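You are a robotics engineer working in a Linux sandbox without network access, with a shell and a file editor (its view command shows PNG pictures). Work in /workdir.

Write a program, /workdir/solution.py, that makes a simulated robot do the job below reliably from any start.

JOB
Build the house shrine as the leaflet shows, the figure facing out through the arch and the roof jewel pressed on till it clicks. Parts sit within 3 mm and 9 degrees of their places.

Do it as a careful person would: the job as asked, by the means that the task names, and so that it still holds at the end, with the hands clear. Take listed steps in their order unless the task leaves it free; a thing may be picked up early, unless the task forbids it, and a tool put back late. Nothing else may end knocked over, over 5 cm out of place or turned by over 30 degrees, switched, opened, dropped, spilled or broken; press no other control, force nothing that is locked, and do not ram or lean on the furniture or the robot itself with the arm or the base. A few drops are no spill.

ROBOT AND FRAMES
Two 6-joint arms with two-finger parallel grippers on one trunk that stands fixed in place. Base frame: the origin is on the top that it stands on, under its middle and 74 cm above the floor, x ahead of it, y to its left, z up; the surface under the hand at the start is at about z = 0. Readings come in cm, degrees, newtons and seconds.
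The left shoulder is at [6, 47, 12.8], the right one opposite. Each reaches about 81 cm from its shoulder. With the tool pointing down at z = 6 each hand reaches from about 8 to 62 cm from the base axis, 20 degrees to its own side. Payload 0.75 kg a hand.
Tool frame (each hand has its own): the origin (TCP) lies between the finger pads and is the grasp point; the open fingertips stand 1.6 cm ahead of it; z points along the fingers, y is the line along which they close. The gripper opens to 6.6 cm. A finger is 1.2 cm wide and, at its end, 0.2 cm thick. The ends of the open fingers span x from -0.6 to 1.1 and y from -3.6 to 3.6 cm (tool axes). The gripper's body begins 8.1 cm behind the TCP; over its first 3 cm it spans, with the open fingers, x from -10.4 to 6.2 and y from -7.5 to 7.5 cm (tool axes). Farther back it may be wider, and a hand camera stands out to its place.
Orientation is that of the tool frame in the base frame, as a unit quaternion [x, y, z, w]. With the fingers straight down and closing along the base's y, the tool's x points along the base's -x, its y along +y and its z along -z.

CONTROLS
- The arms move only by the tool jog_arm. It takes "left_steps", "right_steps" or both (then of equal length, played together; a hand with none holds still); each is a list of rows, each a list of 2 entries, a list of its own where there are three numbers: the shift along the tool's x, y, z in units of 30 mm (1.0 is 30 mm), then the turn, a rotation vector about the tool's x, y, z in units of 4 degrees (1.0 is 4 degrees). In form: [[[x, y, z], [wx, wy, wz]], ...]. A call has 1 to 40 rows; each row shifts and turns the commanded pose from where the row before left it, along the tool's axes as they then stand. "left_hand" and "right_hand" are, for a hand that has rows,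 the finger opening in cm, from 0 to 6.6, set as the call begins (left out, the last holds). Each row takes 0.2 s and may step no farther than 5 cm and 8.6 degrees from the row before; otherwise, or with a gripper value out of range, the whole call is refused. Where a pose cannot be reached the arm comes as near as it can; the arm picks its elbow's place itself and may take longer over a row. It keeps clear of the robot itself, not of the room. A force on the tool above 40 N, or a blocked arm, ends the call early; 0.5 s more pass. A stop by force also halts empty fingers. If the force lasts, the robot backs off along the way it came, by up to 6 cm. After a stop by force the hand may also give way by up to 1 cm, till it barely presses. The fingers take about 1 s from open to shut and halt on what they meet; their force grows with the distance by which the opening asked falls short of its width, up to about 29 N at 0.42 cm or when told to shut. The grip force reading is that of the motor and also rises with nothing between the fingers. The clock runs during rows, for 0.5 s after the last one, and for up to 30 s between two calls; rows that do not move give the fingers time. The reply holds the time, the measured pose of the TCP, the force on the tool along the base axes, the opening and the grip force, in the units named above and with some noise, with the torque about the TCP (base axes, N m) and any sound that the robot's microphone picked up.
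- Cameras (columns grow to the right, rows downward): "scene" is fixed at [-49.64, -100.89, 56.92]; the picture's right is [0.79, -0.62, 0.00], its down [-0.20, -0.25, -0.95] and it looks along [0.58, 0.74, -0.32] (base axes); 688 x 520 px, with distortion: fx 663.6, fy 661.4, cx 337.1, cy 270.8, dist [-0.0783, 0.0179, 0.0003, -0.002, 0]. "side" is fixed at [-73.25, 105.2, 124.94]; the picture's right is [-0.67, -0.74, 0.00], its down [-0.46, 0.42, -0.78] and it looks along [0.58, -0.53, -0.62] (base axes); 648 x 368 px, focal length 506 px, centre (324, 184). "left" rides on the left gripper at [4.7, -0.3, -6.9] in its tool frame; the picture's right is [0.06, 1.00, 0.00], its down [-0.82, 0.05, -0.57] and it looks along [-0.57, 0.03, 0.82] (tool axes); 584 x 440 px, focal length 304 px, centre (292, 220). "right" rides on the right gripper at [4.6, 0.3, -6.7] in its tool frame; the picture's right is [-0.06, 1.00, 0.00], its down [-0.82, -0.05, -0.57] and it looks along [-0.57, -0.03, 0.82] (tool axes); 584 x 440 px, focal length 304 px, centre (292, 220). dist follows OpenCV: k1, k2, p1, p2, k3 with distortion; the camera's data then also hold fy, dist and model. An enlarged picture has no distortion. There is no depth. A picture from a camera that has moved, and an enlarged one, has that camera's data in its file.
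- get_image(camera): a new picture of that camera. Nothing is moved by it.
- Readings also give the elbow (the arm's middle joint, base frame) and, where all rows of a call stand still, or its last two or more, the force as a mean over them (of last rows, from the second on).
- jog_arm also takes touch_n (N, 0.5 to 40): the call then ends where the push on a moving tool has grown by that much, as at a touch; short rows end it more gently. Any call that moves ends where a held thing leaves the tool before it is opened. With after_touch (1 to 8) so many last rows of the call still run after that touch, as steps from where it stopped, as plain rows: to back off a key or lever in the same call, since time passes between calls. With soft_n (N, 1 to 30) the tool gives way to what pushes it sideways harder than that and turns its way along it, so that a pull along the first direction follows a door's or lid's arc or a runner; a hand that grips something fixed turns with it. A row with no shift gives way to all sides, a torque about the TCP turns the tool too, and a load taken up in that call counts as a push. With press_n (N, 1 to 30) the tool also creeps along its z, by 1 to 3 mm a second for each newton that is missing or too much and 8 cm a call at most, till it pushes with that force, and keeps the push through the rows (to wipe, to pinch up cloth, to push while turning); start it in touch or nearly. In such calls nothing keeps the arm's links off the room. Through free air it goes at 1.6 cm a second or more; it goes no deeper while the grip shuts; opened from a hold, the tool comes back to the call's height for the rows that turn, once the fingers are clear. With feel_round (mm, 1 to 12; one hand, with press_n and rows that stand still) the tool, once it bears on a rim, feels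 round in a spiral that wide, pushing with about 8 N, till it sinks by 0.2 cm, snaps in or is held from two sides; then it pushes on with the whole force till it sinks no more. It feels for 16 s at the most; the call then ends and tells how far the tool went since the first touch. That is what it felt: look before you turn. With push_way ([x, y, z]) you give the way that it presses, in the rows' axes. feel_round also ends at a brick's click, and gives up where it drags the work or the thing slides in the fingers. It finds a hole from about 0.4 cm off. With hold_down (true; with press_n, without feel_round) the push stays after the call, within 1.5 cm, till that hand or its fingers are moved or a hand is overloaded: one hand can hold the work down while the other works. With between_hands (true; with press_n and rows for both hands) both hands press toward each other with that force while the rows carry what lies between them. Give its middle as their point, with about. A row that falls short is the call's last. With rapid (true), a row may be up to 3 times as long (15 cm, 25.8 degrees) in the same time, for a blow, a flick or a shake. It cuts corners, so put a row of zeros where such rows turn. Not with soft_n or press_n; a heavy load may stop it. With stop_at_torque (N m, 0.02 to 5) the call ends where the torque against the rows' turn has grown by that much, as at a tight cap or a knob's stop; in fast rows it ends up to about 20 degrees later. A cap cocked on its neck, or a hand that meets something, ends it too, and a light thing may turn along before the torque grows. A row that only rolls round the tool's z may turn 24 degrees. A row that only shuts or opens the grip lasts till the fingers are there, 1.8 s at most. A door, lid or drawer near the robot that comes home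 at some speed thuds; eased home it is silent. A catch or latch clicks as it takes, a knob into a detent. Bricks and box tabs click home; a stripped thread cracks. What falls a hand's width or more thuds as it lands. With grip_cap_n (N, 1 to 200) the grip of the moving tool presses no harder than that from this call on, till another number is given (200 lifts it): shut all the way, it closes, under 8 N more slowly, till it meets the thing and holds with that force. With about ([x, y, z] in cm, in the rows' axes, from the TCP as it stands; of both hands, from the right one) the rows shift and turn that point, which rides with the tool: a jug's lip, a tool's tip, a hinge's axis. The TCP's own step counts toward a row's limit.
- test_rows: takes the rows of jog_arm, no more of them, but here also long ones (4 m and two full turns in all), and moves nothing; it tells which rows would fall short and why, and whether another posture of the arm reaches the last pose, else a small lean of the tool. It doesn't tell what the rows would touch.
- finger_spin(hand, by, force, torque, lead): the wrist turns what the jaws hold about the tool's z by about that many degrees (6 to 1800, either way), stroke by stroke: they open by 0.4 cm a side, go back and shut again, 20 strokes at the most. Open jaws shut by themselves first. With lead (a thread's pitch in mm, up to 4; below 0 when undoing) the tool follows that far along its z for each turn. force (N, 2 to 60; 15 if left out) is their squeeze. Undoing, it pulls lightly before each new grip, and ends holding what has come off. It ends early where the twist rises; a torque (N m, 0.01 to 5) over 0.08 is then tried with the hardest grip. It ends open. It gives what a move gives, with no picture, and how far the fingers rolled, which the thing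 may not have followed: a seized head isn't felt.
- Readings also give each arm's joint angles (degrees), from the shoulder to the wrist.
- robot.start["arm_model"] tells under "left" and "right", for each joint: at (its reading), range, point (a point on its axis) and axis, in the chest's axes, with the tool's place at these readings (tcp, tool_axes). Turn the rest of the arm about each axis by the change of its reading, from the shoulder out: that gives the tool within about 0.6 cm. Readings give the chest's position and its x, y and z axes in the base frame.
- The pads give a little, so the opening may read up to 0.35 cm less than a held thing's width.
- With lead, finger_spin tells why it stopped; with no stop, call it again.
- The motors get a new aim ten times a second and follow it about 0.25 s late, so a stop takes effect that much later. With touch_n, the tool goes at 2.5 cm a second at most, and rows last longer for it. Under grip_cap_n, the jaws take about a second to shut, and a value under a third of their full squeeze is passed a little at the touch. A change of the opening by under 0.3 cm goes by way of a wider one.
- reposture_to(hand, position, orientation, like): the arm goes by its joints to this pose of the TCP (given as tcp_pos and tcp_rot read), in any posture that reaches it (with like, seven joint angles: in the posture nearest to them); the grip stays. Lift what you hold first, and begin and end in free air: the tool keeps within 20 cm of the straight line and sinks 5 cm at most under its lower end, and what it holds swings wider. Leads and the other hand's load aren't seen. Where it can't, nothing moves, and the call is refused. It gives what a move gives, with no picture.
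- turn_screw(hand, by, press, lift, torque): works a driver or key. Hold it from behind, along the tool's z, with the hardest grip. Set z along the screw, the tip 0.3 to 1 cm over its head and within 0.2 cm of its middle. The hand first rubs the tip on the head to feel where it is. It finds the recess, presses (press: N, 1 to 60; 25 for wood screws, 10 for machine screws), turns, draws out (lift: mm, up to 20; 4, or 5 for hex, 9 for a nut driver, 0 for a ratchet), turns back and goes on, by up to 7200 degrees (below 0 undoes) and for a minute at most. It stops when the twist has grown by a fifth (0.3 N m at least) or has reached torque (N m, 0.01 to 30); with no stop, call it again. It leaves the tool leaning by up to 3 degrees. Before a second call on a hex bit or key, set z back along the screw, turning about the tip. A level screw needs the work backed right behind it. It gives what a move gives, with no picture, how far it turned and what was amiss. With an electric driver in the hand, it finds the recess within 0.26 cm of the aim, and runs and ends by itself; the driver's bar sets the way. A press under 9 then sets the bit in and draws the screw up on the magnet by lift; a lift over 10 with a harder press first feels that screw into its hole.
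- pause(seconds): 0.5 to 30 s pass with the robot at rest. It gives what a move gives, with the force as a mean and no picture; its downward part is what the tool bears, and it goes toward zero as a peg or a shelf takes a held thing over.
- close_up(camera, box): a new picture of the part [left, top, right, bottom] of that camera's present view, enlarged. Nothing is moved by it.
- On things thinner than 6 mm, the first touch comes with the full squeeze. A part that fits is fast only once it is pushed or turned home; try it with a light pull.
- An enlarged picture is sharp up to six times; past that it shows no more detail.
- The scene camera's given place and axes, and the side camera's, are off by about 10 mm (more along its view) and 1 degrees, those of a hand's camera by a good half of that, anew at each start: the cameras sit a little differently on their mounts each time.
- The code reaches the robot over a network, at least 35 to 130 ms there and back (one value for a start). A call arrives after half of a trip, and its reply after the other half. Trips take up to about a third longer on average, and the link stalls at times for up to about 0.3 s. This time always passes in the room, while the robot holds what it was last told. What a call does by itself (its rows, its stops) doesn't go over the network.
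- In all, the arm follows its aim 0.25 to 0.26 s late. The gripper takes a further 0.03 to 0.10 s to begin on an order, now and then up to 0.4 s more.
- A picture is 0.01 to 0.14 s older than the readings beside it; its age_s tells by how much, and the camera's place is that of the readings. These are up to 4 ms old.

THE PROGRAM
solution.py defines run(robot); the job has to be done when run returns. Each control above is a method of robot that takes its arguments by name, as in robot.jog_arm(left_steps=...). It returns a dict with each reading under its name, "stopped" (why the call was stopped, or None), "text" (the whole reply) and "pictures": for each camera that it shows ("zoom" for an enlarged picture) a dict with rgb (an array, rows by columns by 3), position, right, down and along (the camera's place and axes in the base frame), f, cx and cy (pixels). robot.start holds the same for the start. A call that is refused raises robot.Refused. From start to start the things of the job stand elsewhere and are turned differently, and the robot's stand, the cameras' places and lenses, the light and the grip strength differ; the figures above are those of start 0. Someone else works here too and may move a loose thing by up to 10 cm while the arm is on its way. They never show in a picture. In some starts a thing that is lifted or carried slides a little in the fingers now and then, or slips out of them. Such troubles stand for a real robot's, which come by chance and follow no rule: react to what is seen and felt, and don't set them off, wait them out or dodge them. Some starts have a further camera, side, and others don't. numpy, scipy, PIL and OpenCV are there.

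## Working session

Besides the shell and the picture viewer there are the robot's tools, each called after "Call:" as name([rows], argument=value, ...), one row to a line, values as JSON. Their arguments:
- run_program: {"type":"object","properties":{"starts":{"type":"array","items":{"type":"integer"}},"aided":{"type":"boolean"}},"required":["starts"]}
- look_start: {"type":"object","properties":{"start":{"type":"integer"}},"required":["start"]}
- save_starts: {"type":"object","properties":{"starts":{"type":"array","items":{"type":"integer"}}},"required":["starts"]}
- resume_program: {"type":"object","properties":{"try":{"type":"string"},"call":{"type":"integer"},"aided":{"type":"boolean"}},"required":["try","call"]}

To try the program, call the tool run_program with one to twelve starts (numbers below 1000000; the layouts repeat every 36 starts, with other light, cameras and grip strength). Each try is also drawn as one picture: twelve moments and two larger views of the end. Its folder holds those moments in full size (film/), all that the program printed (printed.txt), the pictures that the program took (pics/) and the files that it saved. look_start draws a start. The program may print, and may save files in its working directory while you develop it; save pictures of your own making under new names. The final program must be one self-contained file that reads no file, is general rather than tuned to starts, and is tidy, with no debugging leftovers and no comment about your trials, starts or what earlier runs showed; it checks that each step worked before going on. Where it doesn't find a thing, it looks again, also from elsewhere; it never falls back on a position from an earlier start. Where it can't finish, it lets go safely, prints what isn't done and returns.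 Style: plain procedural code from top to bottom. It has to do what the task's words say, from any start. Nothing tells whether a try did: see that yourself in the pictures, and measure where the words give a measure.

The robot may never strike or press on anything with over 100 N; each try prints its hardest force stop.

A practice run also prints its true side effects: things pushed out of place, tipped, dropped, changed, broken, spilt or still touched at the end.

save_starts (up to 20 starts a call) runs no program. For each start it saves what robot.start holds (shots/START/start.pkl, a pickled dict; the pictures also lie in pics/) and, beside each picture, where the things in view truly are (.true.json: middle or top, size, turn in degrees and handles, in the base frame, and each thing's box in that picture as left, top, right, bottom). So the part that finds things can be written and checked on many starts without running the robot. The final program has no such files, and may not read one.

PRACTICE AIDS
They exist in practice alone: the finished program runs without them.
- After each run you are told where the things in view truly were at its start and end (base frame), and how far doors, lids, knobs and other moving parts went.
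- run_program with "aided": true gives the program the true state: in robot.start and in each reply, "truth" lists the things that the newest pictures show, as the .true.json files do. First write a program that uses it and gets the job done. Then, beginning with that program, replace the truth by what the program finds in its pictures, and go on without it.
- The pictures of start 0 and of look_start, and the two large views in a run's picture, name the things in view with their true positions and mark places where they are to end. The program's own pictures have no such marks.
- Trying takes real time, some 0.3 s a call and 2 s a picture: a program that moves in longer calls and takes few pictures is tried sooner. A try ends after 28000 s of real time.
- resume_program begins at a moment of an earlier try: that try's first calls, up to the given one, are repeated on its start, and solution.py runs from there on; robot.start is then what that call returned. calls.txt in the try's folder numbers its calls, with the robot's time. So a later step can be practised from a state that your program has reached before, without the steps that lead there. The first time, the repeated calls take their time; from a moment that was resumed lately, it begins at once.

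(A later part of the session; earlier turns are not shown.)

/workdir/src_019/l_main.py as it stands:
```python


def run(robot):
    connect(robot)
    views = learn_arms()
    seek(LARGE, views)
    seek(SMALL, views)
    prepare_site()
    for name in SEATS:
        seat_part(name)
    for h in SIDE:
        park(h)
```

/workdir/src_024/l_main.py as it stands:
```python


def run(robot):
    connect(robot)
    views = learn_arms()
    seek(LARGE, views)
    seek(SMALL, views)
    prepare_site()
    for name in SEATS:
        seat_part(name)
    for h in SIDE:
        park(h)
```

```bash
cd /workdir && cat src/k_build.py
```

```text
# ---------------------------------------------------------------- seating the parts

POSTS = ['post 1', 'post 2', 'post 3', 'post 4']
STORED_FLAT = list(STORED['rack'])
PANELS = {'plain': POSTS[:2], 'lattice 1': POSTS[::2], 'lattice 2': POSTS[1::2], 'arch': POSTS[2:]}
# The parts that each part stands on or in; the others stand on the base itself.
SUPPORTS = dict(PANELS, figure=['lotus'], lid=['bowl'], ceiling=POSTS, roof=['ceiling'], jewel=['roof'])
# How far a part may lie off its known place in the hand, in cm along and degrees about the tool's axes.
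CARRIED, MEASURED, PUSHED = ((0.2, 0.1, 0.2), (0.7, 2.0, 0.7)), ((0.1, 0.04, 0.1), (0.4, 0.8, 0.4)), ((0.06, 0.03, 0.08), (0.3, 2.0, 0.3))


def nearest_turn(name, T, like):
    """The equivalent of a part's pose that is turned most like another."""
    turns = GRIPS[kind_of(name)].turns
    off = yaw_of(like) - yaw_of(T)
    return T @ flat(0, 0, 0, off if turns == ROUND else off - wrap(off, 360 / len(turns)))


def seat_of(name):
    """Where a part has to go, given how its supports stand."""
    seat, supports = SEATS[name], SUPPORTS.get(name, [])
    if not supports:
        return THINGS['base'] @ seat
    meant, found = [], []
    for support in supports:
        point = seat[:3, 3] + (0, 0, GRIPS[kind_of(name)].depth)
        if len(supports) > 1:
            point[:2] = SEATS[support][:2, 3] + 0.16 * (name in PANELS) * (seat - SEATS[support])[:2, 3]
        meant.append(point)
        found.append(apply(STORED['base'][support] @ inv(SEATS[support]), point))
    meant, found = np.array(meant), np.array(found)
    a, b = ((p - p.mean(0)) @ (1, 1j, 0) for p in (meant, found))
    turn = np.degrees(np.angle(np.vdot(a, b))) if len(supports) > 1 else yaw_of(STORED['base'][supports[0]]) * (0.5 if name == 'figure' else 1)
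    return THINGS['base'] @ moved(seat, np.mean(found - meant, axis=0)) @ flat(0, 0, 0, turn)


def key_points(name, T):
    """The points of a part at a pose, and of its seat, that a camera should see."""
    kind = kind_of(name)
    a, b, _, _, _ = BLOCKS[kind][0]
    ring = np.array([(i * a, j * b, 0) for i, j in CORNERS]) * (0.7 if BLOCKS[kind][0][4] else 1.05)
    top = min(BLOCKS[kind][-1][3], GRIPS[kind].tip)
    mouth = raised(THINGS['base'] @ SEATS[name], GRIPS[kind].depth + 0.1)
    return np.r_[apply(T, ring + (0, 0, 0.5)), apply(T, ring + (0, 0, top)), apply(mouth, ring)]


def skewed_look(h, points, give):
    """A picture, placed by what is known of the arm's error at the shrine; give is the share of that error that may be left."""
    view = dict(look(h, points), skew=ARM[h]['skew'], give=give)
    move_view(view, view['skew'])
    return view


def observe(h, name, T, stay, move, give=1.0):
    """Pictures of a part at the shrine: by the other hand from where it is and from a new place, and last by the hand at the part."""
    arm, g, points = ARM[h], other(h), key_points(name, T)
    centre, size = points.mean(0), norm(np.ptp(points, axis=0))
    frame = np.r_[points + (2.5, 2.5, 1.5), points - (2.5, 2.5, 2.5), points + (2.5, -2.5, 0), points - (2.5, -2.5, 0)]
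    views = [skewed_look(g, frame, give)] if stay else []
    if move:
        if ARM[g]['gap'] < WIDE - 0.5:
            set_gap(g, WIDE, 2)
        hand, depth = hand_balls(GRIPS[kind_of(name)].opening, arm['held']), T[2, 3] - (THINGS['base'] @ SEATS[name])[2, 3]
        spare = np.concatenate([np.concatenate(arm_balls(h, inverse(h, raised(arm['tool'], z)), hand)) for z in (-depth, -depth / 2, 3)])
        ways = [camera(g)['T'][:3, 3] - centre] + [arm['tool'][:3, 0]] * (name in STORED_FLAT) if stay else [arm['tool'][:3, 1]]
        face(g, points, far=(14 + 0.5 * size, 22 + 0.7 * size), rise=(10, 35) if name in ('ceiling', 'roof') else (22, 48), skip=[name],
             unlike=[centre + direction * (1, 1, 0) for direction in ways], spare=spare)
        ARM[g]['skew'] = np.eye(4)
        views.append(skewed_look(g, frame, max(give, 1.0)))
    for view in views:
        then = forward(h, view['partner'])
        view.update(drift=then @ inv(arm['tool']), hand=view['hand'] + [(fingers(arm['gap']), arm['skew'] @ then)])
    return views + [dict(skewed_look(h, frame, give), drift=np.eye(4))]


def anchor(view, name, guess, pivot, others):
    """Move a view so that it shows the shrine where that is noted. Gives the camera as a body that may give about the pivot."""
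    base, shift, turn = THINGS['base'], 0.3 * view['give'], 0.5 * view['give']
    found = locate([view], whole('base', [name]), base, spread(shift, turn, lever=pivot - base[:3, 3]), others + [(SHAPES[kind_of(name)], guess)])
    view['anchored'] = found['share'] > 0.5
    M = base @ inv(found['T']) if view['anchored'] else np.eye(4)
    move_view(view, M)
    return dict(body(None, pose(pivot), spread(shift, turn)), T=M @ pose(pivot))


def support_body(views, name, scene):
    """A support as a body to be fitted. A post stands upright in its hole, or leans outward where the views clearly show that."""
    doubt, found = spread(0.05, (0.8, 0.8, 2.0)), []
    if name not in POSTS:
        return body(SHAPES[kind_of(name)], flat(*THINGS[name][:3, 3], yaw_of(THINGS[name])), doubt)
    i, j = CORNERS[POSTS.index(name)]
    foot = THINGS['base'] @ raised(SEATS[name], 1)
    for axis, degrees in [('x', 0)] + [(axis, sign * lean) for axis, sign in (('x', -j), ('y', i)) for lean in (3.5, 5.5, 7.5)]:
        found.append(body(SHAPES['post'], foot @ pose(R=rot(axis, degrees)) @ flat(0, 0, -1, yaw_of(STORED['base'][name])), doubt))
        fit([view for view in views if view['anchored']], found[-1:], scene)
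        if found[0]['share'] > 0.7 or found[0]['counts'][:, 1].sum() < 40:
            break
    best = max(found, key=lambda b: b['share'])
    return best if best['share'] > max(0.7, found[0]['share'] + 0.15) else found[0]


def leaning():
    return [post for post in POSTS if post in STORED['base'] and lean_of(STORED['base'][post]) > 2.8]


def gauge(name, views, guess, doubt, held, least, yaws=(0,)):
    """Measure a part at the shrine together with its supports and the errors of the arms. Gives its pose, or None where less than
    the least share of its edges is found."""
    base, model, supports = THINGS['base'], SHAPES[kind_of(name)], SUPPORTS.get(name, [])
    others, pivot = beside(base, ['base', name] + list(STORED['base'])), key_points(name, guess)[-4:].mean(0)
    cameras = [anchor(view, name, guess, pivot, others) for view in views]
    keep = [n for n, view in enumerate(views) if view['anchored'] or held and view is views[-1]]
    if len(keep) < 1 + held:
        return None
    views, cameras = [views[n] for n in keep], [cameras[n] for n in keep]
    ride = cameras[-1]['T'] @ pose(-pivot) if held else np.eye(4)
    wider = doubt + spread(0.12 * views[-1]['give'], 0.2)
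    part = recognise(views, model, ride @ guess, wider, yaws, others + [(whole('base', [name]), base)])
    part.update(guess=guess if len(yaws) == 1 else inv(ride) @ part['T'], doubt=doubt, held=held)
    bodies = [part, body(whole('base', [name] + supports), base, spread(0.005, 0.02))]
    bodies += [support_body(views, s, others + [(model, part['T']), (whole('base', [name, s]), base)]) for s in supports]
    fit(views, bodies, others, cameras, (9, 6, 4, 3, 2.5) if name in PANELS else (6, 4, 3, 2.5))
    if part['share'] < least:
        return None
    for support, b in zip(supports, bodies[2:]):
        STORED['base'][support] = nearest_turn(support, inv(base) @ b['T'], SEATS[support])
    for view, b in zip(views, cameras):
        ARM[view['arm']]['skew'] = b['T'] @ pose(-pivot) @ view['skew']
    put('base', base)
    return part['T']


def measure_held(h, stay, move, doubt, give, least=0.45, yaws=(0,)):
    """Find how the held part lies in the hand, and how the hand stands to the shrine. Tells whether the part was seen."""
    arm, name = ARM[h], ARM[h]['held'][0]
    views = observe(h, name, held_pose(h), stay, move, give)
    tool, T = arm['skew'] @ arm['tool'], held_pose(h)
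    T = gauge(name, views, T, spread(*doubt, tool[:3, :3], apply(tool, PINCH) - T[:3, 3]), True, least, yaws)
    if T is not None:
        arm['held'] = (name, inv(arm['skew'] @ arm['tool']) @ T)
    return T is not None


def goal_of(h, seat):
    """The tool's pose, as it is read, when the held part sits in the seat."""
    name, inside = ARM[h]['held']
    return inv(ARM[h]['skew']) @ nearest_turn(name, seat, held_pose(h)) @ inv(inside)


def misfit(name, T):
    """How far a part's pose is off its seat: sideways, upward (cm) and turned (degrees)."""
    seat = seat_of(name)
    off = between(seat, nearest_turn(name, T, seat))
    return norm(off[:2]), off[2], np.degrees(norm(off[3:]))


def line_up(h, roving):
    """Measure the held part over its seat and learn the stroke that will take it in; a roving partner looks from two new places.
    Gives the seat."""
    name = ARM[h]['held'][0]
    depth, yaws = GRIPS[kind_of(name)].depth, dict(lotus=(-30, -15, 0, 15, 30), figure=(-20, 0, 20)).get(name, [0])
    if not any(measure_held(h, n > 0 or not roving, n > 0 or roving, [np.multiply(d, 1 + n) for d in CARRIED], 1 + n / 2, yaws=yaws) for n in range(3)):
        raise Trouble('the %s is not seen at the shrine' % name)
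    if leaning():
        raise Trouble('the %s leans' % leaning()[0])
    goal = goal_of(h, seat_of(name))
    poise(h, raised(goal, depth - 0.3), ARM[h]['held'][1][:3, 3], 2.4)
    for _ in range(3):
        stroke(h, goal, depth + 1.0)
    if not measure_held(h, True, roving, MEASURED, 0.4, yaws=[yaw / 2 for yaw in yaws]):
        measure_held(h, True, True, CARRIED, 1.0, yaws=yaws)
    stroke(h, goal_of(h, seat_of(name)), depth + 0.7)
    return seat_of(name)


def feed_panel(h, seat):
    """Feed a panel down its grooves. Tells whether both have taken it: one that has missed turns in the fingers or pushes a post aside."""
    name, inside = ARM[h]['held']
    for _ in range(10):
        measure_held(h, True, False, PUSHED, 0.3, 0.35)
        goal, tops = goal_of(h, seat), [apply(THINGS[post], (0, 0, 13)) for post in PANELS[name]]
        height, twist = height_over(h, goal), np.degrees(between(inside, ARM[h]['held'][1])[4])
        if abs(twist) > 1.6 or (norm(tops[0] - tops[1]) - 9) * height / 12 > 0.22:
            return False
        if height < 9.6:
            glide(h, goal, 0.7)
            return True
        if height > 11.72:
            moves = bear_down(h, goal, height - 0.2, 0.22) < height - 0.08
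        elif height > 11.2:
            moves = bear_down(h, goal, height - 0.7, 0.35) < height - 0.48
        else:
            moves = glide(h, goal, 8.7) < 9.5
        if not moves:
            return False
    return False


def click_home(h):
    """Press the held jewel on, a little harder each time, till it clicks."""
    for force in (6, 9, 12):
        if not LINK['clicked']:
            press(h, force)


def insert(h, seat):
    """Lower the lined-up part into its seat. Tells whether it can be let go there."""
    name = ARM[h]['held'][0]
    depth = GRIPS[kind_of(name)].depth
    start = depth + (0.6 if name in PANELS else 0.35)
    stroke(h, goal_of(h, seat), start, [start - z for z in (0.0, 0.2, 0.35, 0.5, 0.7)])
    if name in PANELS and not feed_panel(h, seat):
        return False
    bear_down(h, goal_of(h, seat), -0.2)
    if LINK['clicked']:
        return True
    measure_held(h, True, False, PUSHED, 0.4, 0.35)
    side, up, _ = misfit(name, held_pose(h))
    if name in PANELS:
        return True
    if side > 0.35 or up > depth - 0.27:
        return False
    if name == 'jewel':
        click_home(h)
        return True
    if up > 0.2:
        press(h, 6)
    return misfit(name, held_pose(h))[1] < 0.35


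def right_post(post):
    """Push a leaning post back with the shut fingers of a free hand, till it stands up."""
    outward = unit(THINGS[post][:3, 2] * (1, 1, 0))
    start = moved(THINGS['base'] @ SEATS[post], 4.4 * outward)
    _, h, hold = choose_grip('prod', start, LIFT, {**THINGS, 'prod': start})
    if h and hover(h, start @ hold, GRIPS['prod'].opening) and sight(h, post):
        upright = THINGS['base'] @ SEATS[post]
        goal, space = moved(upright, 4.4 * outward) @ hold, obstacles(h, things={post: upright}, partner=False)
        if lower_hand(h, goal):
            for push in np.arange(0.4, 4.5, 0.4):
                if clearance(h, ARM[h]['q'], hand_balls(ARM[h]['gap']), space)[0] > 0.45:
                    sink(h, moved(goal, -push * outward), [0.0])
        lift_hand(h, LIFT)
    STORED['base'][post] = SEATS[post]
    put('base', level(THINGS['base']))


def set_in(h):
    """Take the held part to the shrine, and try till it is in its seat."""
    name = ARM[h]['held'][0]
    for post in leaning():
        right_post(post)
    kind, seat = kind_of(name), seat_of(name)
    away = unit((seat - THINGS['base'] @ SEATS['halo'])[:3, 3] * (1, 1, 0)) * (kind in ('lotus', 'figure', 'post'))
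    carry(h, seat, seat_rise(name), away + (0, 0, GRIPS[kind].depth + 2.2))
    for attempt in range(10):
        seat = line_up(h, attempt % 2 == 0)
        if insert(h, seat):
            return
        lift_hand(h, GRIPS[kind].depth + 2.0 - height_over(h, goal_of(h, seat)))
    raise Trouble('the %s does not go into its seat' % name)


def confirm(h, name):
    """Look at a part that has been let go, and note how it stands on the shrine. Tells whether it is in its seat."""
    guess = nearest_turn(name, seat_of(name), THINGS[name])
    for n in range(3):
        T = gauge(name, observe(h, name, guess, True, n > 0), guess, spread(0.12 * (1 + n), 1.5 * (1 + n)), False, 0.5 - 0.1 * n)
        if T is not None and (n == 2 or np.all(np.less(misfit(name, T), (0.3, 0.3, 8)))):
            base = THINGS['base']
            STORED['base'][name] = nearest_turn(name, inv(base) @ T, SEATS[name])
            put('base', level(nudge(base, sum(between(base, inv(ARM[g]['skew']) @ base) for g in SIDE) / 4)))
            return np.all(np.less(misfit(name, THINGS[name]), (0.35, 0.35, 9))) and not leaning()
    LOST[name] = THINGS.pop(name)[:3, 3]
    return False


def fetch(name):
    """Take a part up from wherever it is. Gives the hand."""
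    find_lost()
    seat, rise, on_shrine = seat_of(name), seat_rise(name), name in STORED['base']
    if name in SMALL and not on_shrine and choose_grip(name, seat, rise, THINGS)[0] > 7:
        shift_aside(name, THINGS['base'])
    h = grasp(name, seat, rise)
    lift_hand(h, rise if on_shrine else LIFT)
    return h


def seat_part(name):
    """Put a part in its place on the shrine."""
    for attempt in range(4):
        try:
            if attempt:
                if holder():
                    draw_up(holder())
                look_after_base()
            h = holder() or fetch(name)
            set_in(h)
            release(h)
            seated = confirm(h, name)
            if LINK['clicked'] if name == 'jewel' else seated:
                return
        except Trouble as trouble:
            print(trouble)
    raise Trouble('the %s is not in its seat' % name)
```

```bash
cd /workdir && cat src/j_handle.py src/l_main.py
```

```text
# ---------------------------------------------------------------- fine moves, picking up and putting down

SWING = np.array([0.8, 0.0, 1.2, 0.8, 1.0, 0.8])  # degrees that take up each joint's slack
DRAG = np.array([0.18, 0.0, 0.4, 0.17, 0.25, 0.15])
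STIFFNESS = np.radians([43, 265, 227, 10, 37, 10])  # N m to a degree
STROKE = 1.2
LOST = {}


def pinned(h, goal, point, shoulder):
    """Joint angles with the given shoulder angle that put a point of the tool where the goal pose has it."""
    q, weights = inverse(h, goal), np.array([50, 50, 50, 0.7, 0.7, 2.0])
    q[1] = shoulder
    for _ in range(4):
        tool, axes, points = chain(h, q)
        miss = np.r_[apply(goal, point) - apply(tool, point), np.degrees(between(tool, goal)[3:])]
        J = np.vstack([np.radians(np.cross(axes, apply(tool, point) - points).T), axes.T]) * (1, 0, 1, 1, 1, 1)
        q = q + np.linalg.lstsq(J * weights[:, None], miss * weights, rcond=None)[0]
    return q


def poise(h, goal, point, height):
    """Bring the shoulder, the joint with most friction, to its angle at the goal while the tool stays at a height over that.
    It keeps still during the fine moves that follow, which steer the given point of the tool."""
    arm, wanted = ARM[h], inverse(h, goal)[1]
    for _ in range(5):
        off = wanted - arm['q'][1]
        if abs(off) < 0.4:
            break
        command = led(h, [pinned(h, raised(goal, height), point, wanted)])[0]
        command[1] = wanted + np.sign(off) * max(np.sign(off) * (arm['command'] - arm['q'])[1], 0.6)
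        play(h, np.linspace(arm['command'], command, 3)[1:], 1)
    low, high = (pinned(h, raised(goal, z), point, arm['q'][1]) for z in (0, STROKE))
    back = np.where(high >= low, 1, -1)
    arm['stance'] = dict(point=point, shoulder=arm['q'][1], preload=back * np.maximum(SWING - np.abs(high - low), 0), bias=-back * DRAG, strokes=0)


def height_over(h, goal):
    point = ARM[h]['stance']['point']
    return apply(ARM[h]['tool'], point)[2] - apply(goal, point)[2]


def sink(h, goal, heights, gain=0.0, preloads=0.0, swing=0.0):
    """Move finely through heights over the goal, the shoulder turning by swing. With a gain, the bias of the commands learns
    from where the move ends. Tells the height reached."""
    arm, stance, turns = ARM[h], ARM[h]['stance'], np.linspace(0, swing, len(heights) + 1)[1:]
    rows = np.array([pinned(h, raised(goal, z), stance['point'], arm['q'][1] + turn) for z, turn in zip(heights, turns)])
    rows += stance['bias'] + np.outer(preloads, stance['preload'])
    rows[:, 1] = stance['shoulder'] + turns
    play(h, rows)
    stance['shoulder'] += swing
    stance['bias'] += gain * (arm['command'] - arm['q'] - stance['bias'])
    return height_over(h, goal)


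def stroke(h, goal, height, further=()):
    """Come down to a height over the goal with each joint's slack taken up the same way; learn from it, or go on through further heights."""
    stance, heights = ARM[h]['stance'], np.r_[height + STROKE * np.array([1, 0.6, 0.24, 0]), further]
    stance['strokes'] += 1
    return sink(h, goal, heights, 0 if further else max(1 / stance['strokes'], 0.3), [1, 0.6] + [0] * (len(heights) - 2))


def bear_down(h, goal, end, step=0.4):
    """Lower the tool to a height over the goal, never aiming far below where it is. Tells the height at which it has stopped."""
    height, stalls = height_over(h, goal), 0
    while height > end + 0.1 and stalls < 2 and not LINK['clicked']:
        before, height = height, sink(h, goal, np.linspace(height, max(height - step, end - 0.1) - 0.15 * stalls, 4)[1:])
        stalls = stalls + 1 if before - height < 0.1 else 0
    return height


def glide(h, goal, end):
    """Lower the tool a long way, with the shoulder too, to about a height over the goal. Tells the height at which it has stopped."""
    height, stalls = height_over(h, goal), 0
    while height > end + 0.4 and stalls < 2:
        heights = np.linspace(height, max(height - 1.3, end), 5)[1:]
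        swing = inverse(h, raised(goal, heights[-1]))[1] - ARM[h]['q'][1]
        before, height = height, sink(h, goal, heights, 0.5 * (stalls == 0), swing=swing / (1 + stalls))
        stalls = stalls + 1 if before - height < 0.15 else 0
    return height


def press(h, force):
    """Push straight down with about so many newtons."""
    arm, stance = ARM[h], ARM[h]['stance']
    tool, axes, points = chain(h, arm['q'])
    torques = -force * np.cross(axes, apply(tool, stance['point']) - points)[:, 2] / 100
    lead = np.where(SWING > 0, stance['bias'], BAND)
    play(h, np.linspace(arm['command'], arm['q'] + lead + torques / STIFFNESS, 4)[1:])


def lift_hand(h, height, pace=0.4):
    """Go straight up, as far as the arm reaches."""
    path = straight(h, ARM[h]['tool'], raised(ARM[h]['tool'], height))
    path = [q for q in path if q[2] > LOWEST[2] - 6]
    if path:
        follow(h, [path], 1, pace)


def owner_of(name):
    return next((owner for owner, parts in STORED.items() if name in parts), name)


def beside(T, but=()):
    """The models and poses of the known things round a place."""
    return known([name for name, P in THINGS.items() if name in but or norm(P[:2, 3] - T[:2, 3]) > 24])


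def sight(h, name):
    """Look at a thing from the hand that hovers over it, and note its exact place. Tells whether it is there."""
    owner = owner_of(name)
    family, T = [owner] + list(STORED.get(owner, {})), THINGS[owner]
    view = look(h, bounds(owner, T, 1.5))
    found = locate([view], whole(owner), T, spread((0.4, 0.4, 0.08), (0.3, 0.3, 1.0 if owner in STORED else 2.5)), beside(T, family))
    there = found['share'] > 0.35 and found['share'] + found['suits'] > 0.8
    if there:
        put(owner, found['T'])
    return there


def find_again(name):
    """Search for a thing that is not where it was."""
    owner = owner_of(name)
    before = THINGS[owner]
    forget(owner)
    try:
        seek([owner], [], before[:3, 3])
    finally:
        put(owner, THINGS.get(owner, before))


def hover(h, tool, opening):
    """Bring an open hand over a tool pose, the other arm making way. Tells whether it has got there."""
    park(other(h))
    set_gap(h, opening, 3)
    return go(h, inverse(h, raised(tool, LIFT)), 3)


def lower_hand(h, goal):
    """Come down on a tool pose from hovering. Tells whether nothing was in the way."""
    poise(h, goal, PINCH, 2.8)
    sink(h, goal, (2.6, 2.1, 1.7), 1.0)
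    sink(h, goal, (1.3, 0.9, 0.6), 0.6)
    return bear_down(h, goal, 0.0, 0.6) < 0.35


def close_on(h, name, hold):
    """Lower the hand that hovers over a thing and shut it. Tells whether it holds the thing; if not, the hand is drawn up again."""
    arm, grip, goal = ARM[h], GRIPS[kind_of(name)], THINGS[name] @ hold
    if lower_hand(h, goal):
        off = apply(inv(arm['tool']) @ goal, PINCH) - PINCH
        set_gap(h, 0, 5)
        if abs(arm['gap'] - grip.width + 0.1) < 0.25 + 0.08 * grip.width:
            STORED.get(owner_of(name), {}).pop(name, None)
            arm.update(held=(name, pose(off * (1, 0, 1)) @ inv(hold)), pinch=arm['gap'], skew=np.eye(4), origin=THINGS.pop(name))
            return True
        set_gap(h, grip.opening, 5)
    lift_hand(h, LIFT)
    return False


def grasp(name, target, rise):
    """Close a hand on a thing, with a grip that also suits its target. Gives the hand."""
    failed = []
    for attempt in range(5):
        _, h, hold = choose_grip(name, target, rise, THINGS, failed)
        if h is None:
            raise Trouble('no grip on the %s is within reach' % name)
        tool = THINGS[name] @ hold
        if not hover(h, tool, GRIPS[kind_of(name)].opening):
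            failed.append(tool)
            continue
        if sight(h, name):
            if close_on(h, name, hold):
                return h
            failed.append(tool)
        find_again(name)
    raise Trouble('the %s could not be grasped' % name)


def held_pose(h):
    return ARM[h]['skew'] @ ARM[h]['tool'] @ ARM[h]['held'][1]


def carry(h, target, rise, shift):
    """Take the held part to its target plus a shift, at the handiest of its equivalent turns. Gives the target at that turn."""
    name, inside = ARM[h]['held']
    grip, ARM[h]['skew'] = GRIPS[kind_of(name)], np.eye(4)
    targets = np.array([target @ flat(0, 0, 0, turn) for turn in grip.turns])
    tools = targets @ inv(inside)
    cost = strain(h, tools, rise) + crowding(tools, rise, grip.opening, obstacles(h, partner=False))
    for n in np.argsort(cost)[:np.isfinite(cost).sum()]:
        if fits_arm(h, name, tools[n], rise, THINGS) and go(h, inverse(h, moved(tools[n], shift))):
            return targets[n]
    raise Trouble('the place of the %s is out of reach' % name)


def release(h):
    """Take the strain off the held part, let go of it and draw the hand up."""
    arm = ARM[h]
    name, THINGS[arm['held'][0]] = arm['held'][0], held_pose(h)
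    play(h, [arm['q'] + np.clip(arm['command'] - arm['q'], -BAND, BAND)], 1)
    arm['held'] = None
    set_gap(h, GRIPS[kind_of(name)].opening, 5)
    lift_hand(h, LIFT)


def put_down(h, place):
    """Stand the held part at a place on the table, or back where it came from."""
    name, inside = ARM[h]['held']
    place = carry(h, place, LIFT, (0, 0, 2.5))
    goal = place @ inv(inside)
    poise(h, goal, inside[:3, 3], 2.3)
    sink(h, goal, (2.0, 1.5, 1.0), 1.0)
    bear_down(h, goal, -0.3)
    release(h)
    THINGS[name] = pose((*THINGS[name][:2, 3], place[2, 3]), place[:3, :3])


def shift_aside(name, site):
    """Put a small part at a handier place on the table, if there is one. Tells whether it has been moved."""
    place = resting_place(name, site)
    if place is None:
        return False
    h = grasp(name, place, LIFT)
    lift_hand(h, LIFT)
    put_down(h, place)
    if not sight(h, name):
        find_again(name)
    return True


def look_after_base():
    """Note where the base stands now, with all that is on it."""
    found = examine('base', THINGS['base'])[1]
    if found is None:
        find_again('base')
    put('base', level(THINGS['base'] if found is None else found))


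def slide_base(site):
    """Draw the base over the table by its peg."""
    h = grasp('base', site, LIFT)
    inside = ARM[h]['held'][1]
    start = held_pose(h)
    follow(h, [inverse(h, way(start, flat(*site[:2, 3], start[2, 3], yaw_of(site)))[1:] @ inv(inside))], 2, 0.25)
    release(h)
    put('base', flat(*THINGS['base'][:2, 3], 0, yaw_of(site)))
    look_after_base()


def holder():
    return next((h for h in SIDE if ARM[h]['held']), None)


def draw_up(h):
    """Lift the held part clear of what it may stand in; note it as lost if it has left the fingers."""
    arm, name = ARM[h], ARM[h]['held'][0]
    over = between(THINGS['base'] @ SEATS[name], held_pose(h))
    if arm['gap'] < 0.9 * arm['pinch'] - 0.15:
        LOST[name], arm['held'] = arm['tool'][:3, 3] * (1, 1, 0), None
    lift_hand(h, max(seat_rise(name) - over[2], 1.0) if norm(over[:2]) < 3 else LIFT)


def put_back(h):
    """Return what a hand still holds to where it was taken from."""
    if ARM[h]['held'] and ARM[h]['held'][0] == 'base':
        release(h)
    if ARM[h]['held']:
        draw_up(h)
    if ARM[h]['held']:
        put_down(h, ARM[h]['origin'])


def find_lost():
    for name in list(LOST):
        seek([name], [], LOST[name])
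        del LOST[name]


def prepare_site():
    """Bring the base to where both arms can build on it."""
    for attempt in range(5):
        try:
            if attempt:
                for h in SIDE:
                    put_back(h)
                look_after_base()
                find_lost()
            site, blockers = building_site()
            if all(shift_aside(name, site) for name in blockers) and norm(between(THINGS['base'], site)) > 0.01:
                slide_base(site)
            if norm(between(THINGS['base'], site) * (1, 1, 1, 0, 0, 12)) < 1.5:
                return
        except Trouble as trouble:
            print(trouble)


# ---------------------------------------------------------------- the job

FAILURES = (Trouble, ArithmeticError, LookupError, ValueError, cv2.error)


def let_go(h):
    """Lower what a hand still holds onto whatever is under it, and open the fingers."""
    if ARM[h]['held']:
        name, inside = ARM[h]['held']
        goal = raised(ARM[h]['tool'], -held_pose(h)[2, 3])
        poise(h, ARM[h]['tool'], inside[:3, 3], 0.0)
        glide(h, goal, 0.0)
        release(h)


def run(robot):
    connect(robot)
    done = []
    try:
        views = learn_arms()
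        seek(LARGE, views)
        seek(SMALL, views)
        prepare_site()
        for name in SEATS:
            seat_part(name)
            done.append(name)
    except FAILURES + (robot.Refused,) as failure:
        print('Stopped:', failure)
    for step, h in product((put_back, let_go, park), SIDE):
        try:
            step(h)
        except FAILURES + (robot.Refused,) as failure:
            print('While clearing the hands:', failure)
    left = [name for name in SEATS if name not in done]
    print('Not done: ' + ', '.join(left) if left else 'The shrine is built, and the jewel has clicked.')
```

```bash
cd /workdir && cat src/e_arm.py src/f_plan.py
```

```text
# ---------------------------------------------------------------- moving the arms and taking pictures

NOMINAL = {h: SHOULDER[h].copy() for h in SIDE}
BAND = np.array([0.15, 0.7, 0.3, 0.12, 0.2, 0.12])  # degrees by which friction makes each joint lag
WIDE = 6.6
DETAIL = 30.0  # pixels to a cm in enlarged pictures
ARM = {h: dict(offset=np.zeros(6), skew=np.eye(4), held=None, white=None) for h in SIDE}
LINK = dict(robot=None, reply=None, clicked=False)


class Trouble(Exception):
    """A step did not go as planned."""


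def other(h):
    return 'right' if h == 'left' else 'left'


def slack(h, q):
    """Degrees to the nearest end of the joint ranges that the program uses."""
    read = q - ARM[h]['offset']
    return np.minimum(read - LOWEST, HIGHEST - read).min(-1)


def read_pose(reply, h):
    return pose(reply[h + '_tcp_pos'], Rotation.from_quat(reply[h + '_tcp_rot']).as_matrix())


def listen(reply):
    """Note whether the jewel's catch was last heard to take, or to let go."""
    for sound in re.findall('click|snap|pop', ' '.join(re.findall('heard:.*', reply.get('text', '')))):
        LINK['clicked'] = sound != 'pop' and 'roof' in STORED['base']
    return reply


def take_in(reply):
    LINK['reply'] = listen(reply)
    for h, arm in ARM.items():
        arm['q'] = inverse(h, moved(read_pose(reply, h), SHOULDER[h] - NOMINAL[h])) + arm['offset']
        arm['gap'] = reply[h + '_finger_gap']
        arm['tool'] = forward(h, arm['q'])


def connect(robot):
    LINK['robot'] = robot
    take_in(robot.start)
    for h, arm in ARM.items():
        picture = robot.start['pictures'][h]
        axes = Rotation.from_matrix(np.c_[picture['right'], picture['down'], picture['along']]).as_matrix()
        arm['mount'] = inv(arm['tool']) @ pose(picture['position'], axes)
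        arm['lens'] = dict(f=picture['f'], c=np.array([picture['cx'], picture['cy']]), size=np.array(picture['rgb'].shape[1::-1]))
        arm['command'] = arm['q'].copy()


def play(h, commands, rest=2, **options):
    """Play joint commands as rows, then rest for some rows. Tells whether the arm could take them all."""
    arm, path = ARM[h], [ARM[h]['command']]
    for q in commands:
        step = between(forward(h, path[-1]), forward(h, q))
        path += list(np.linspace(path[-1], q, 2 + int(max(norm(step[:3]) / 4.6, np.degrees(norm(step[3:])) / 7.9)))[1:])
    poses = [forward(h, q - arm['offset']) for q in path]
    steps = [inv(a) @ b for a, b in zip(poses, poses[1:])] + [np.eye(4)] * rest
    rows = [[(s[:3, 3] / 3).tolist(), (np.degrees(to_vec(s[:3, :3])) / 4).tolist()] for s in steps]
    for first in range(0, len(rows), 40):
        try:
            take_in(LINK['robot'].jog_arm(**{h + '_steps': rows[first:first + 40]}, **options))
        except LINK['robot'].Refused as refusal:
            raise Trouble('a move of the %s arm was refused: %s' % (h, refusal))
        stopped, short = LINK['reply']['stopped'], 'out of reach' in LINK['reply']['text']
        arm['command'] = arm['q'].copy() if stopped or short else path[min(first + 40, len(path) - 1)]
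        if stopped:
            raise Trouble('the %s arm was stopped: %s' % (h, stopped))
        if short:
            return False
    return True


def led(h, path):
    """Commands for a path that run ahead of it by each joint's friction."""
    arm = ARM[h]
    lead, commands = np.clip(arm['command'] - arm['q'], -BAND, BAND), []
    for a, b in zip([arm['q']] + list(path), path):
        lead = np.clip(lead + 4 * (b - a), -BAND, BAND)
        commands.append(b + lead)
    return commands


def paced(h, path, pace):
    """The rows of a path of joint angles, speeding up and slowing down gently; pace is the share of full speed."""
    path = np.array(path)
    fine = np.concatenate([np.linspace(a, b, 2 + int(np.abs(b - a).max() / 3))[:-1] for a, b in zip(path, path[1:])] + [path[-1:]])
    poses = [forward(h, q) for q in fine]
    steps = np.array([between(a, b) for a, b in zip(poses, poses[1:])])
    cost = np.max([np.linalg.norm(steps[:, :3], axis=1) / 4.0, np.degrees(np.linalg.norm(steps[:, 3:], axis=1)) / 7.2,
                   np.abs(np.diff(fine, axis=0)).max(1) / 9], axis=0) / pace
    along = np.r_[0, np.cumsum(cost)]
    count = int(np.ceil(along[-1])) + 2
    speed = np.minimum(np.minimum(np.arange(1, count + 1), np.arange(count, 0, -1)) / 3, 1)
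    at = np.cumsum(speed) / speed.sum() * along[-1]
    return list(np.array([np.interp(at, along, joint) for joint in fine.T]).T)


def follow(h, legs, rest=2, pace=1.0):
    """Run through legs of joint angles in free air, one after another; where the arm comes to rest corrects the account of its command.
    Tells whether it has got to the end."""
    arm, rows = ARM[h], []
    for leg in legs:
        rows += paced(h, [rows[-1] if rows else arm['q']] + list(leg), pace)
    arrived = play(h, led(h, rows) + rows[-1:] * 2, max(rest - 1, 0))
    arm['command'] = arm['command'] + 0.35 * (arm['q'] - arm['command'])
    return arrived


def straight(h, A, B):
    """Joint angles along the straight way from one tool pose to another."""
    step = between(A, B)
    count = 1 + int(max(norm(step[:3]), np.degrees(norm(step[3:])) / 3))
    return [inverse(h, nudge(A, step * (i + 1) / count)) for i in range(count)]


def set_gap(h, gap, rest=4):
    play(h, [], rest, **{h + '_hand': float(gap)})


def whiteness(image):
    """The colour of the grey table."""
    a = image[::3, ::3].reshape(-1, 3).astype(np.float32)
    grey = (np.ptp(a, axis=1) < 0.3 * a.mean(1)) & (a.mean(1) > 70) & (a.mean(1) < 200)
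    return np.median(a[grey], axis=0) if grey.sum() > 500 else np.float32(COLOURS['table'])


def camera(h, q=None):
    arm = ARM[h]
    return dict(arm['lens'], T=(arm['tool'] if q is None else forward(h, q)) @ arm['mount'])


def look(h, points=None):
    """A picture of the hand's camera, enlarged round the points if there are any."""
    arm, picture = ARM[h], None
    if points is not None:
        size, far = arm['lens']['size'], norm(np.mean(points, axis=0) - camera(h)['T'][:3, 3])
        uv = np.clip(project(camera(h), points), 0, size)
        half = size * max(np.max((np.ptp(uv, axis=0) + 16) / size), arm['lens']['f'] / (DETAIL * far), 0.2) / 2
        if half[0] < 0.46 * size[0]:
            middle = np.clip((uv.min(0) + uv.max(0)) / 2, half, size - half)
            box_ = [int(round(v)) for v in np.r_[middle - half, middle + half]]
            picture = listen(LINK['robot'].close_up(camera=h, box=box_))['pictures']['zoom']
    if picture is None:
        picture = listen(LINK['robot'].get_image(camera=h))['pictures'][h]
    image = picture['rgb']
    return dict(camera(h), f=picture['f'], c=np.array([picture['cx'], picture['cy']]), img=image, layers={}, arm=h,
                read=arm['q'] - arm['offset'], gap=arm['gap'], hand=[(fingers(arm['gap']), arm['tool'])], partner=ARM[other(h)]['q'].copy(),
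                white=whiteness(image) if arm['white'] is None else arm['white'])


# ---------------------------------------------------------------- keeping clear of things

THINGS = {}
ROOM = dict(floor=15.0, wall=52.0)
DICE = np.random.default_rng(1)
FINGER_BALLS = [(x, y, z, r) for xs, y, z, r in (
    ((-0.1, 0.65), 0.13, 1.47, 0.13), ((-0.25, 0.27, 0.75), 0.33, 0.7, 0.26), ((-0.45, 0.75), 0.58, -0.3, 0.42), ((-0.7, 0.8), 0.85, -1.5, 0.6),
    ((-1, 1), 1.25, -3, 0.85), ((-1.5, 1.4), 1.5, -4.7, 1.15), ((-1.3, 1.3), 2.0, -6.8, 1.5)) for x in xs]
BODY_BALLS = [(0, y, -10, 2.3) for y in (-5.6, -2.8, 0, 2.8, 5.6)] + [
    (4.9, 0, -7.8, 1.8), (3.5, 0, -10.5, 2.5), (-4, 0, -12, 2.8), (-7.8, 0, -12.5, 3.4), (0, 0, -13.5, 3.8), (0, 0, -17, 3.4), (0, 0, -20.5, 3.6)]
FIXED_BALLS = np.array([(-max(z - 10, 0) * 0.4, 0, z, 5.5 if z < 13 else 3.5) for z in range(3, 70, 5)]
                       + [(*SHOULDER[h][:2], z, r) for h in SIDE for z, r in ((-4, 12), (5, 7.5))])
BULK = np.array([(0, 0, 0, 1.5)] + BODY_BALLS)


def kind_of(name):
    return name.split()[0]


def block_corners(kind):
    return np.array([(i * a, j * b, z) for a, b, z0, z1, _ in BLOCKS[kind] for i, j in CORNERS for z in (z0, z1)])


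def frame_points(kind):
    """Points along the edges of a kind's rough solids."""
    points = []
    for a, b, z0, z1, r in BLOCKS[kind]:
        grid = np.stack(np.meshgrid(*[np.linspace(-1, 1, 2 + int(n / 0.7)) for n in (a, b, (z1 - z0) / 2)]), -1).reshape(-1, 3)
        grid = grid[np.sum(np.abs(grid) == 1, axis=1) > 1]
        across = unit(grid[:, :2]) if r else grid[:, :2]
        points.append(np.c_[across * (a, b), z0 + (grid[:, 2] + 1) * (z1 - z0) / 2])
    return np.concatenate(points)


FRAMES = {kind: frame_points(kind) for kind in BLOCKS}


def hand_balls(gap, held=None):
    """Balls (x, y, z, radius) round the gripper and what it holds, in the tool frame."""
    balls = np.array([(x, s * (gap / 2 + y), z, r) for x, y, z, r in FINGER_BALLS for s in (-1, 1)] + BODY_BALLS)
    if held:
        points = apply(held[1], FRAMES[kind_of(held[0])])
        balls = np.r_[balls, np.c_[points, np.zeros(len(points))]]
    return balls


def arm_balls(h, q, hand):
    """The balls of the hand and of the links, in the base frame."""
    T, _, points = chain(h, q)
    share = np.linspace(0, 1, 7)[:, None]
    upper, fore = points[1] + share * (points[2] - points[1]), points[2] + share[1:-1] * (points[3] - points[2])
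    return np.c_[apply(T, hand[:, :3]), hand[:, 3]], np.r_[np.c_[upper, np.full(7, 4.8)], np.c_[fore, (4.2, 4, 3.4, 3.2, 3.2)]]


def obstacles(h, skip=(), things=None, partner=True):
    """What an arm has to avoid: rounded boxes, and balls."""
    frames, sizes = [pose((0, 0, 50))], [(0, 0, 0, 0)]
    for name, T in (THINGS if things is None else things).items():
        if name not in skip:
            for a, b, z0, z1, r in BLOCKS[kind_of(name)]:
                frames.append(inv(T @ pose((0, 0, (z0 + z1) / 2))))
                sizes.append((a, b, (z1 - z0) / 2, r))
    balls = [FIXED_BALLS]
    if partner:
        mate = ARM[other(h)]
        balls += arm_balls(other(h), mate['q'], hand_balls(mate['gap'], mate['held']))
    return dict(frames=np.array(frames), sizes=np.array(sizes), balls=np.concatenate(balls))


def box_distance(points, space):
    """The distance of each point from the nearest rounded box."""
    local = np.abs(points @ space['frames'][:, :3, :3].transpose(0, 2, 1) + space['frames'][:, None, :3, 3])
    sizes = space['sizes'][:, None]
    side = local[..., :2] - sizes[..., :2] + sizes[..., 3:]
    side = np.linalg.norm(np.maximum(side, 0), axis=2) + np.minimum(side.max(2), 0) - sizes[..., 3]
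    up = local[..., 2] - sizes[..., 2]
    return (np.hypot(np.maximum(side, 0), np.maximum(up, 0)) + np.minimum(np.maximum(side, up), 0)).min(0)


def ball_distance(a, b):
    return (cdist(a[:, :3], b[:, :3]) - a[:, 3:] - b[:, 3]).min()


def body_room(tools):
    """How far the gripper at tool poses stays from the trunk, and from the zones round the arms' feet that the robot keeps out of."""
    x, y, z = np.moveaxis(tools[..., :3, :3] @ BULK[:, :3].T + tools[..., :3, 3:], -2, 0)
    trunk = np.hypot(0.93 * (x + 0.4 * np.maximum(z - 10, 0)), y) - np.interp(z, (10, 18), (5.5, 3.5))
    foot = np.sqrt((x - 6) ** 2 + (np.abs(y) - 47) ** 2 + z ** 2) - 13.7
    return (trunk - BULK[:, 3]).min(-1), (foot - BULK[:, 3]).min(-1)


def clearance(h, q, hand, space):
    """The room left round an arm, and the room to the arms' feet and to what may stand on the table unseen (cm)."""
    front, links = arm_balls(h, q, hand)
    balls = np.r_[front, links[7:]]
    height = balls[:, 2] - balls[:, 3]
    room = min(np.min(box_distance(balls[:, :3], space) - balls[:, 3]), ball_distance(balls, space['balls']),
               ball_distance(front, links[:9]), np.min(ROOM['wall'] - balls[:, 0] - balls[:, 3]), height[balls[:, 3] > 1].min())
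    unseen = np.maximum(ROOM['floor'], np.minimum(np.abs(balls[:, 1]) - 48, 15))
    return np.array([room, min(np.min(height - unseen), body_room(forward(h, q))[1] + 1)])


def home(h):
    return inverse(h, pose((22, 33 * SIDE[h], 28), aim(-35 * SIDE[h])))


def route(h, goal, margin):
    """Legs of joint angles that take an arm to the goal with room to spare, or None."""
    arm, space = ARM[h], obstacles(h)
    hand, nodes = hand_balls(arm['gap'], arm['held']), [arm['q'], goal]
    ends = [clearance(h, q, hand, space) - 0.2 for q in nodes]

    def roomy(q):
        need = np.min([room + np.abs(q - end).max() * np.array([0.08, 0.2]) for room, end in zip(ends, nodes)], axis=0)
        return np.all(clearance(h, q, hand, space) > np.minimum(need, margin))

    def free(i, j):
        count = 2 + int(np.sum(np.abs(nodes[i] - nodes[j]) * (1, 1, 0.8, 0.5, 0.5, 0.2)) / 2.2)
        return all(roomy(q) for q in DICE.permutation(np.linspace(nodes[i], nodes[j], count + 1)[1:-1]))

    known = {}
    for extra in (0, 40, 120, 240, 400):
        for n in range(extra):
            if n % 5 == 4:
                q = home(h) + DICE.normal(0, 15, 6)
            elif n % 3:
                share = np.clip(DICE.uniform(-0.3, 1.3), 0, 1)
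                q = nodes[0] + share * (goal - nodes[0]) + DICE.normal((0, -8, -3, 0, 0, 0), (12, 12, 14, 15, 18, 15)) * (0.7 + extra / 200)
            else:
                q = inverse(h, moved(forward(h, nodes[n % 2]), DICE.normal((0, 0, 1), 0.55) * DICE.uniform(2, 14)))
            q = np.clip(q, LOWEST + arm['offset'], HIGHEST + arm['offset'])
            if roomy(q):
                nodes.append(q)
        scaled = np.array(nodes) * (1, 1, 0.8, 0.6, 0.6, 0.5)
        cost = cdist(scaled, scaled) + 12
        for (i, j), fine in known.items():
            cost[i, j] = cost[j, i] = cost[i, j] if fine else 0
        for _ in range(150):
            total, before = dijkstra(cost, indices=0, return_predecessors=True)
            if np.isinf(total[1]):
                break
            way = [1]
            while way[0]:
                way.insert(0, before[way[0]])
            for i, j in zip(way, way[1:]):
                if (i, j) not in known:
                    known[i, j] = known[j, i] = free(i, j)
                if not known[i, j]:
                    cost[i, j] = cost[j, i] = 0
                    break
            else:
                return [[nodes[i]] for i in way[1:]]
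    return None


def go(h, goal, rest=2, margins=(2.0, 3.5, 1.2)):
    """Take an arm round all obstacles to the goal. Tells whether it has got there."""
    for margin in margins:
        legs = route(h, goal, margin)
        if legs and follow(h, legs, rest, 0.8 if ARM[h]['held'] else 1.0):
            return True
    return False


def park(h):
    if np.abs(home(h) - ARM[h]['q']).max() > 5:
        go(h, home(h), 0)


def hidden_share(eye, points, space, more_balls):
    """How many of the points a box or a ball hides from the eye."""
    frames, sizes = space['frames'], space['sizes']
    half = sizes[:, None, :3] - sizes[:, None, 3:] * (0.15, 0.15, 0)
    start = points @ frames[:, :3, :3].transpose(0, 2, 1) + frames[:, None, :3, 3]
    way = (eye - points) @ frames[:, :3, :3].transpose(0, 2, 1) + 1e-9
    near, far = (-np.sign(way) * half - start) / way, (np.sign(way) * half - start) / way
    hidden = ((near.max(2) < far.min(2)) & (near.max(2) > 0.01) & (near.max(2) < 1)).any(0)
    balls, way = np.r_[space['balls'], more_balls], eye - points
    arms = balls[:, None, :3] - points
    t = np.clip(np.sum(arms * way, axis=2) / np.sum(way * way, axis=1), 0, 1)
    return np.mean(hidden | (np.linalg.norm(arms - t[..., None] * way, axis=2) < balls[:, 3:]).any(0))


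def vantages(h, points, far=(24, 38), rise=(25, 65), skip=(), unlike=(), spare=None):
    """Joint angles from which the hand's camera sees the points, the best first; unlike holds eyes to differ from."""
    arm, space, sight = ARM[h], obstacles(h), obstacles(h, skip)
    hand, centre, found = hand_balls(arm['gap'], arm['held']), np.mean(points, axis=0), []
    if spare is not None:
        space['balls'] = np.r_[space['balls'], spare]
    for _ in range(2500):
        back = turn_z(DICE.uniform(-np.pi, np.pi)) @ turn_y(-np.radians(DICE.uniform(*rise)))
        R = back @ turn_y(-np.pi / 2) @ turn_z(DICE.uniform(-np.pi, np.pi)) @ turn_z(np.pi / 2) @ turn_y(DICE.uniform(0, 0.4)) @ turn_z(-np.pi / 2)
        eye = centre + back[:, 0] * DICE.uniform(*far)
        T = pose(eye, R) @ inv(arm['mount'])
        q = inverse(h, T)
        if slack(h, q) < 2 or abs(q[3]) > 100 or q[0] > 110 or clearance(h, q, hand, space).min() < 2.5:
            continue
        uv = project(camera(h, q), points)
        outside = np.mean(np.any((uv < 10) | (uv > arm['lens']['size'] - 10), axis=1))
        hidden = hidden_share(eye, points, sight, np.c_[apply(T, hand[:28, :3]), hand[:28, 3] * 1.3])
        if hidden + outside > 0.7:
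            continue
        alike = max([0] + [(unit(eye - centre) @ unit(e - centre)) ** 2 for e in unlike])
        found.append((5 * (hidden + outside) + 3 * alike + np.abs(q - arm['q']).max() / 100, len(found), q))
        if len(found) == 120:
            break
    return [q for cost, _, q in sorted(found)]


def face(h, points, **wishes):
    """Move a hand to where its camera sees the points, if it can."""
    return any(go(h, q, 3, [2.0]) for q in vantages(h, points, **wishes)[:5])
```

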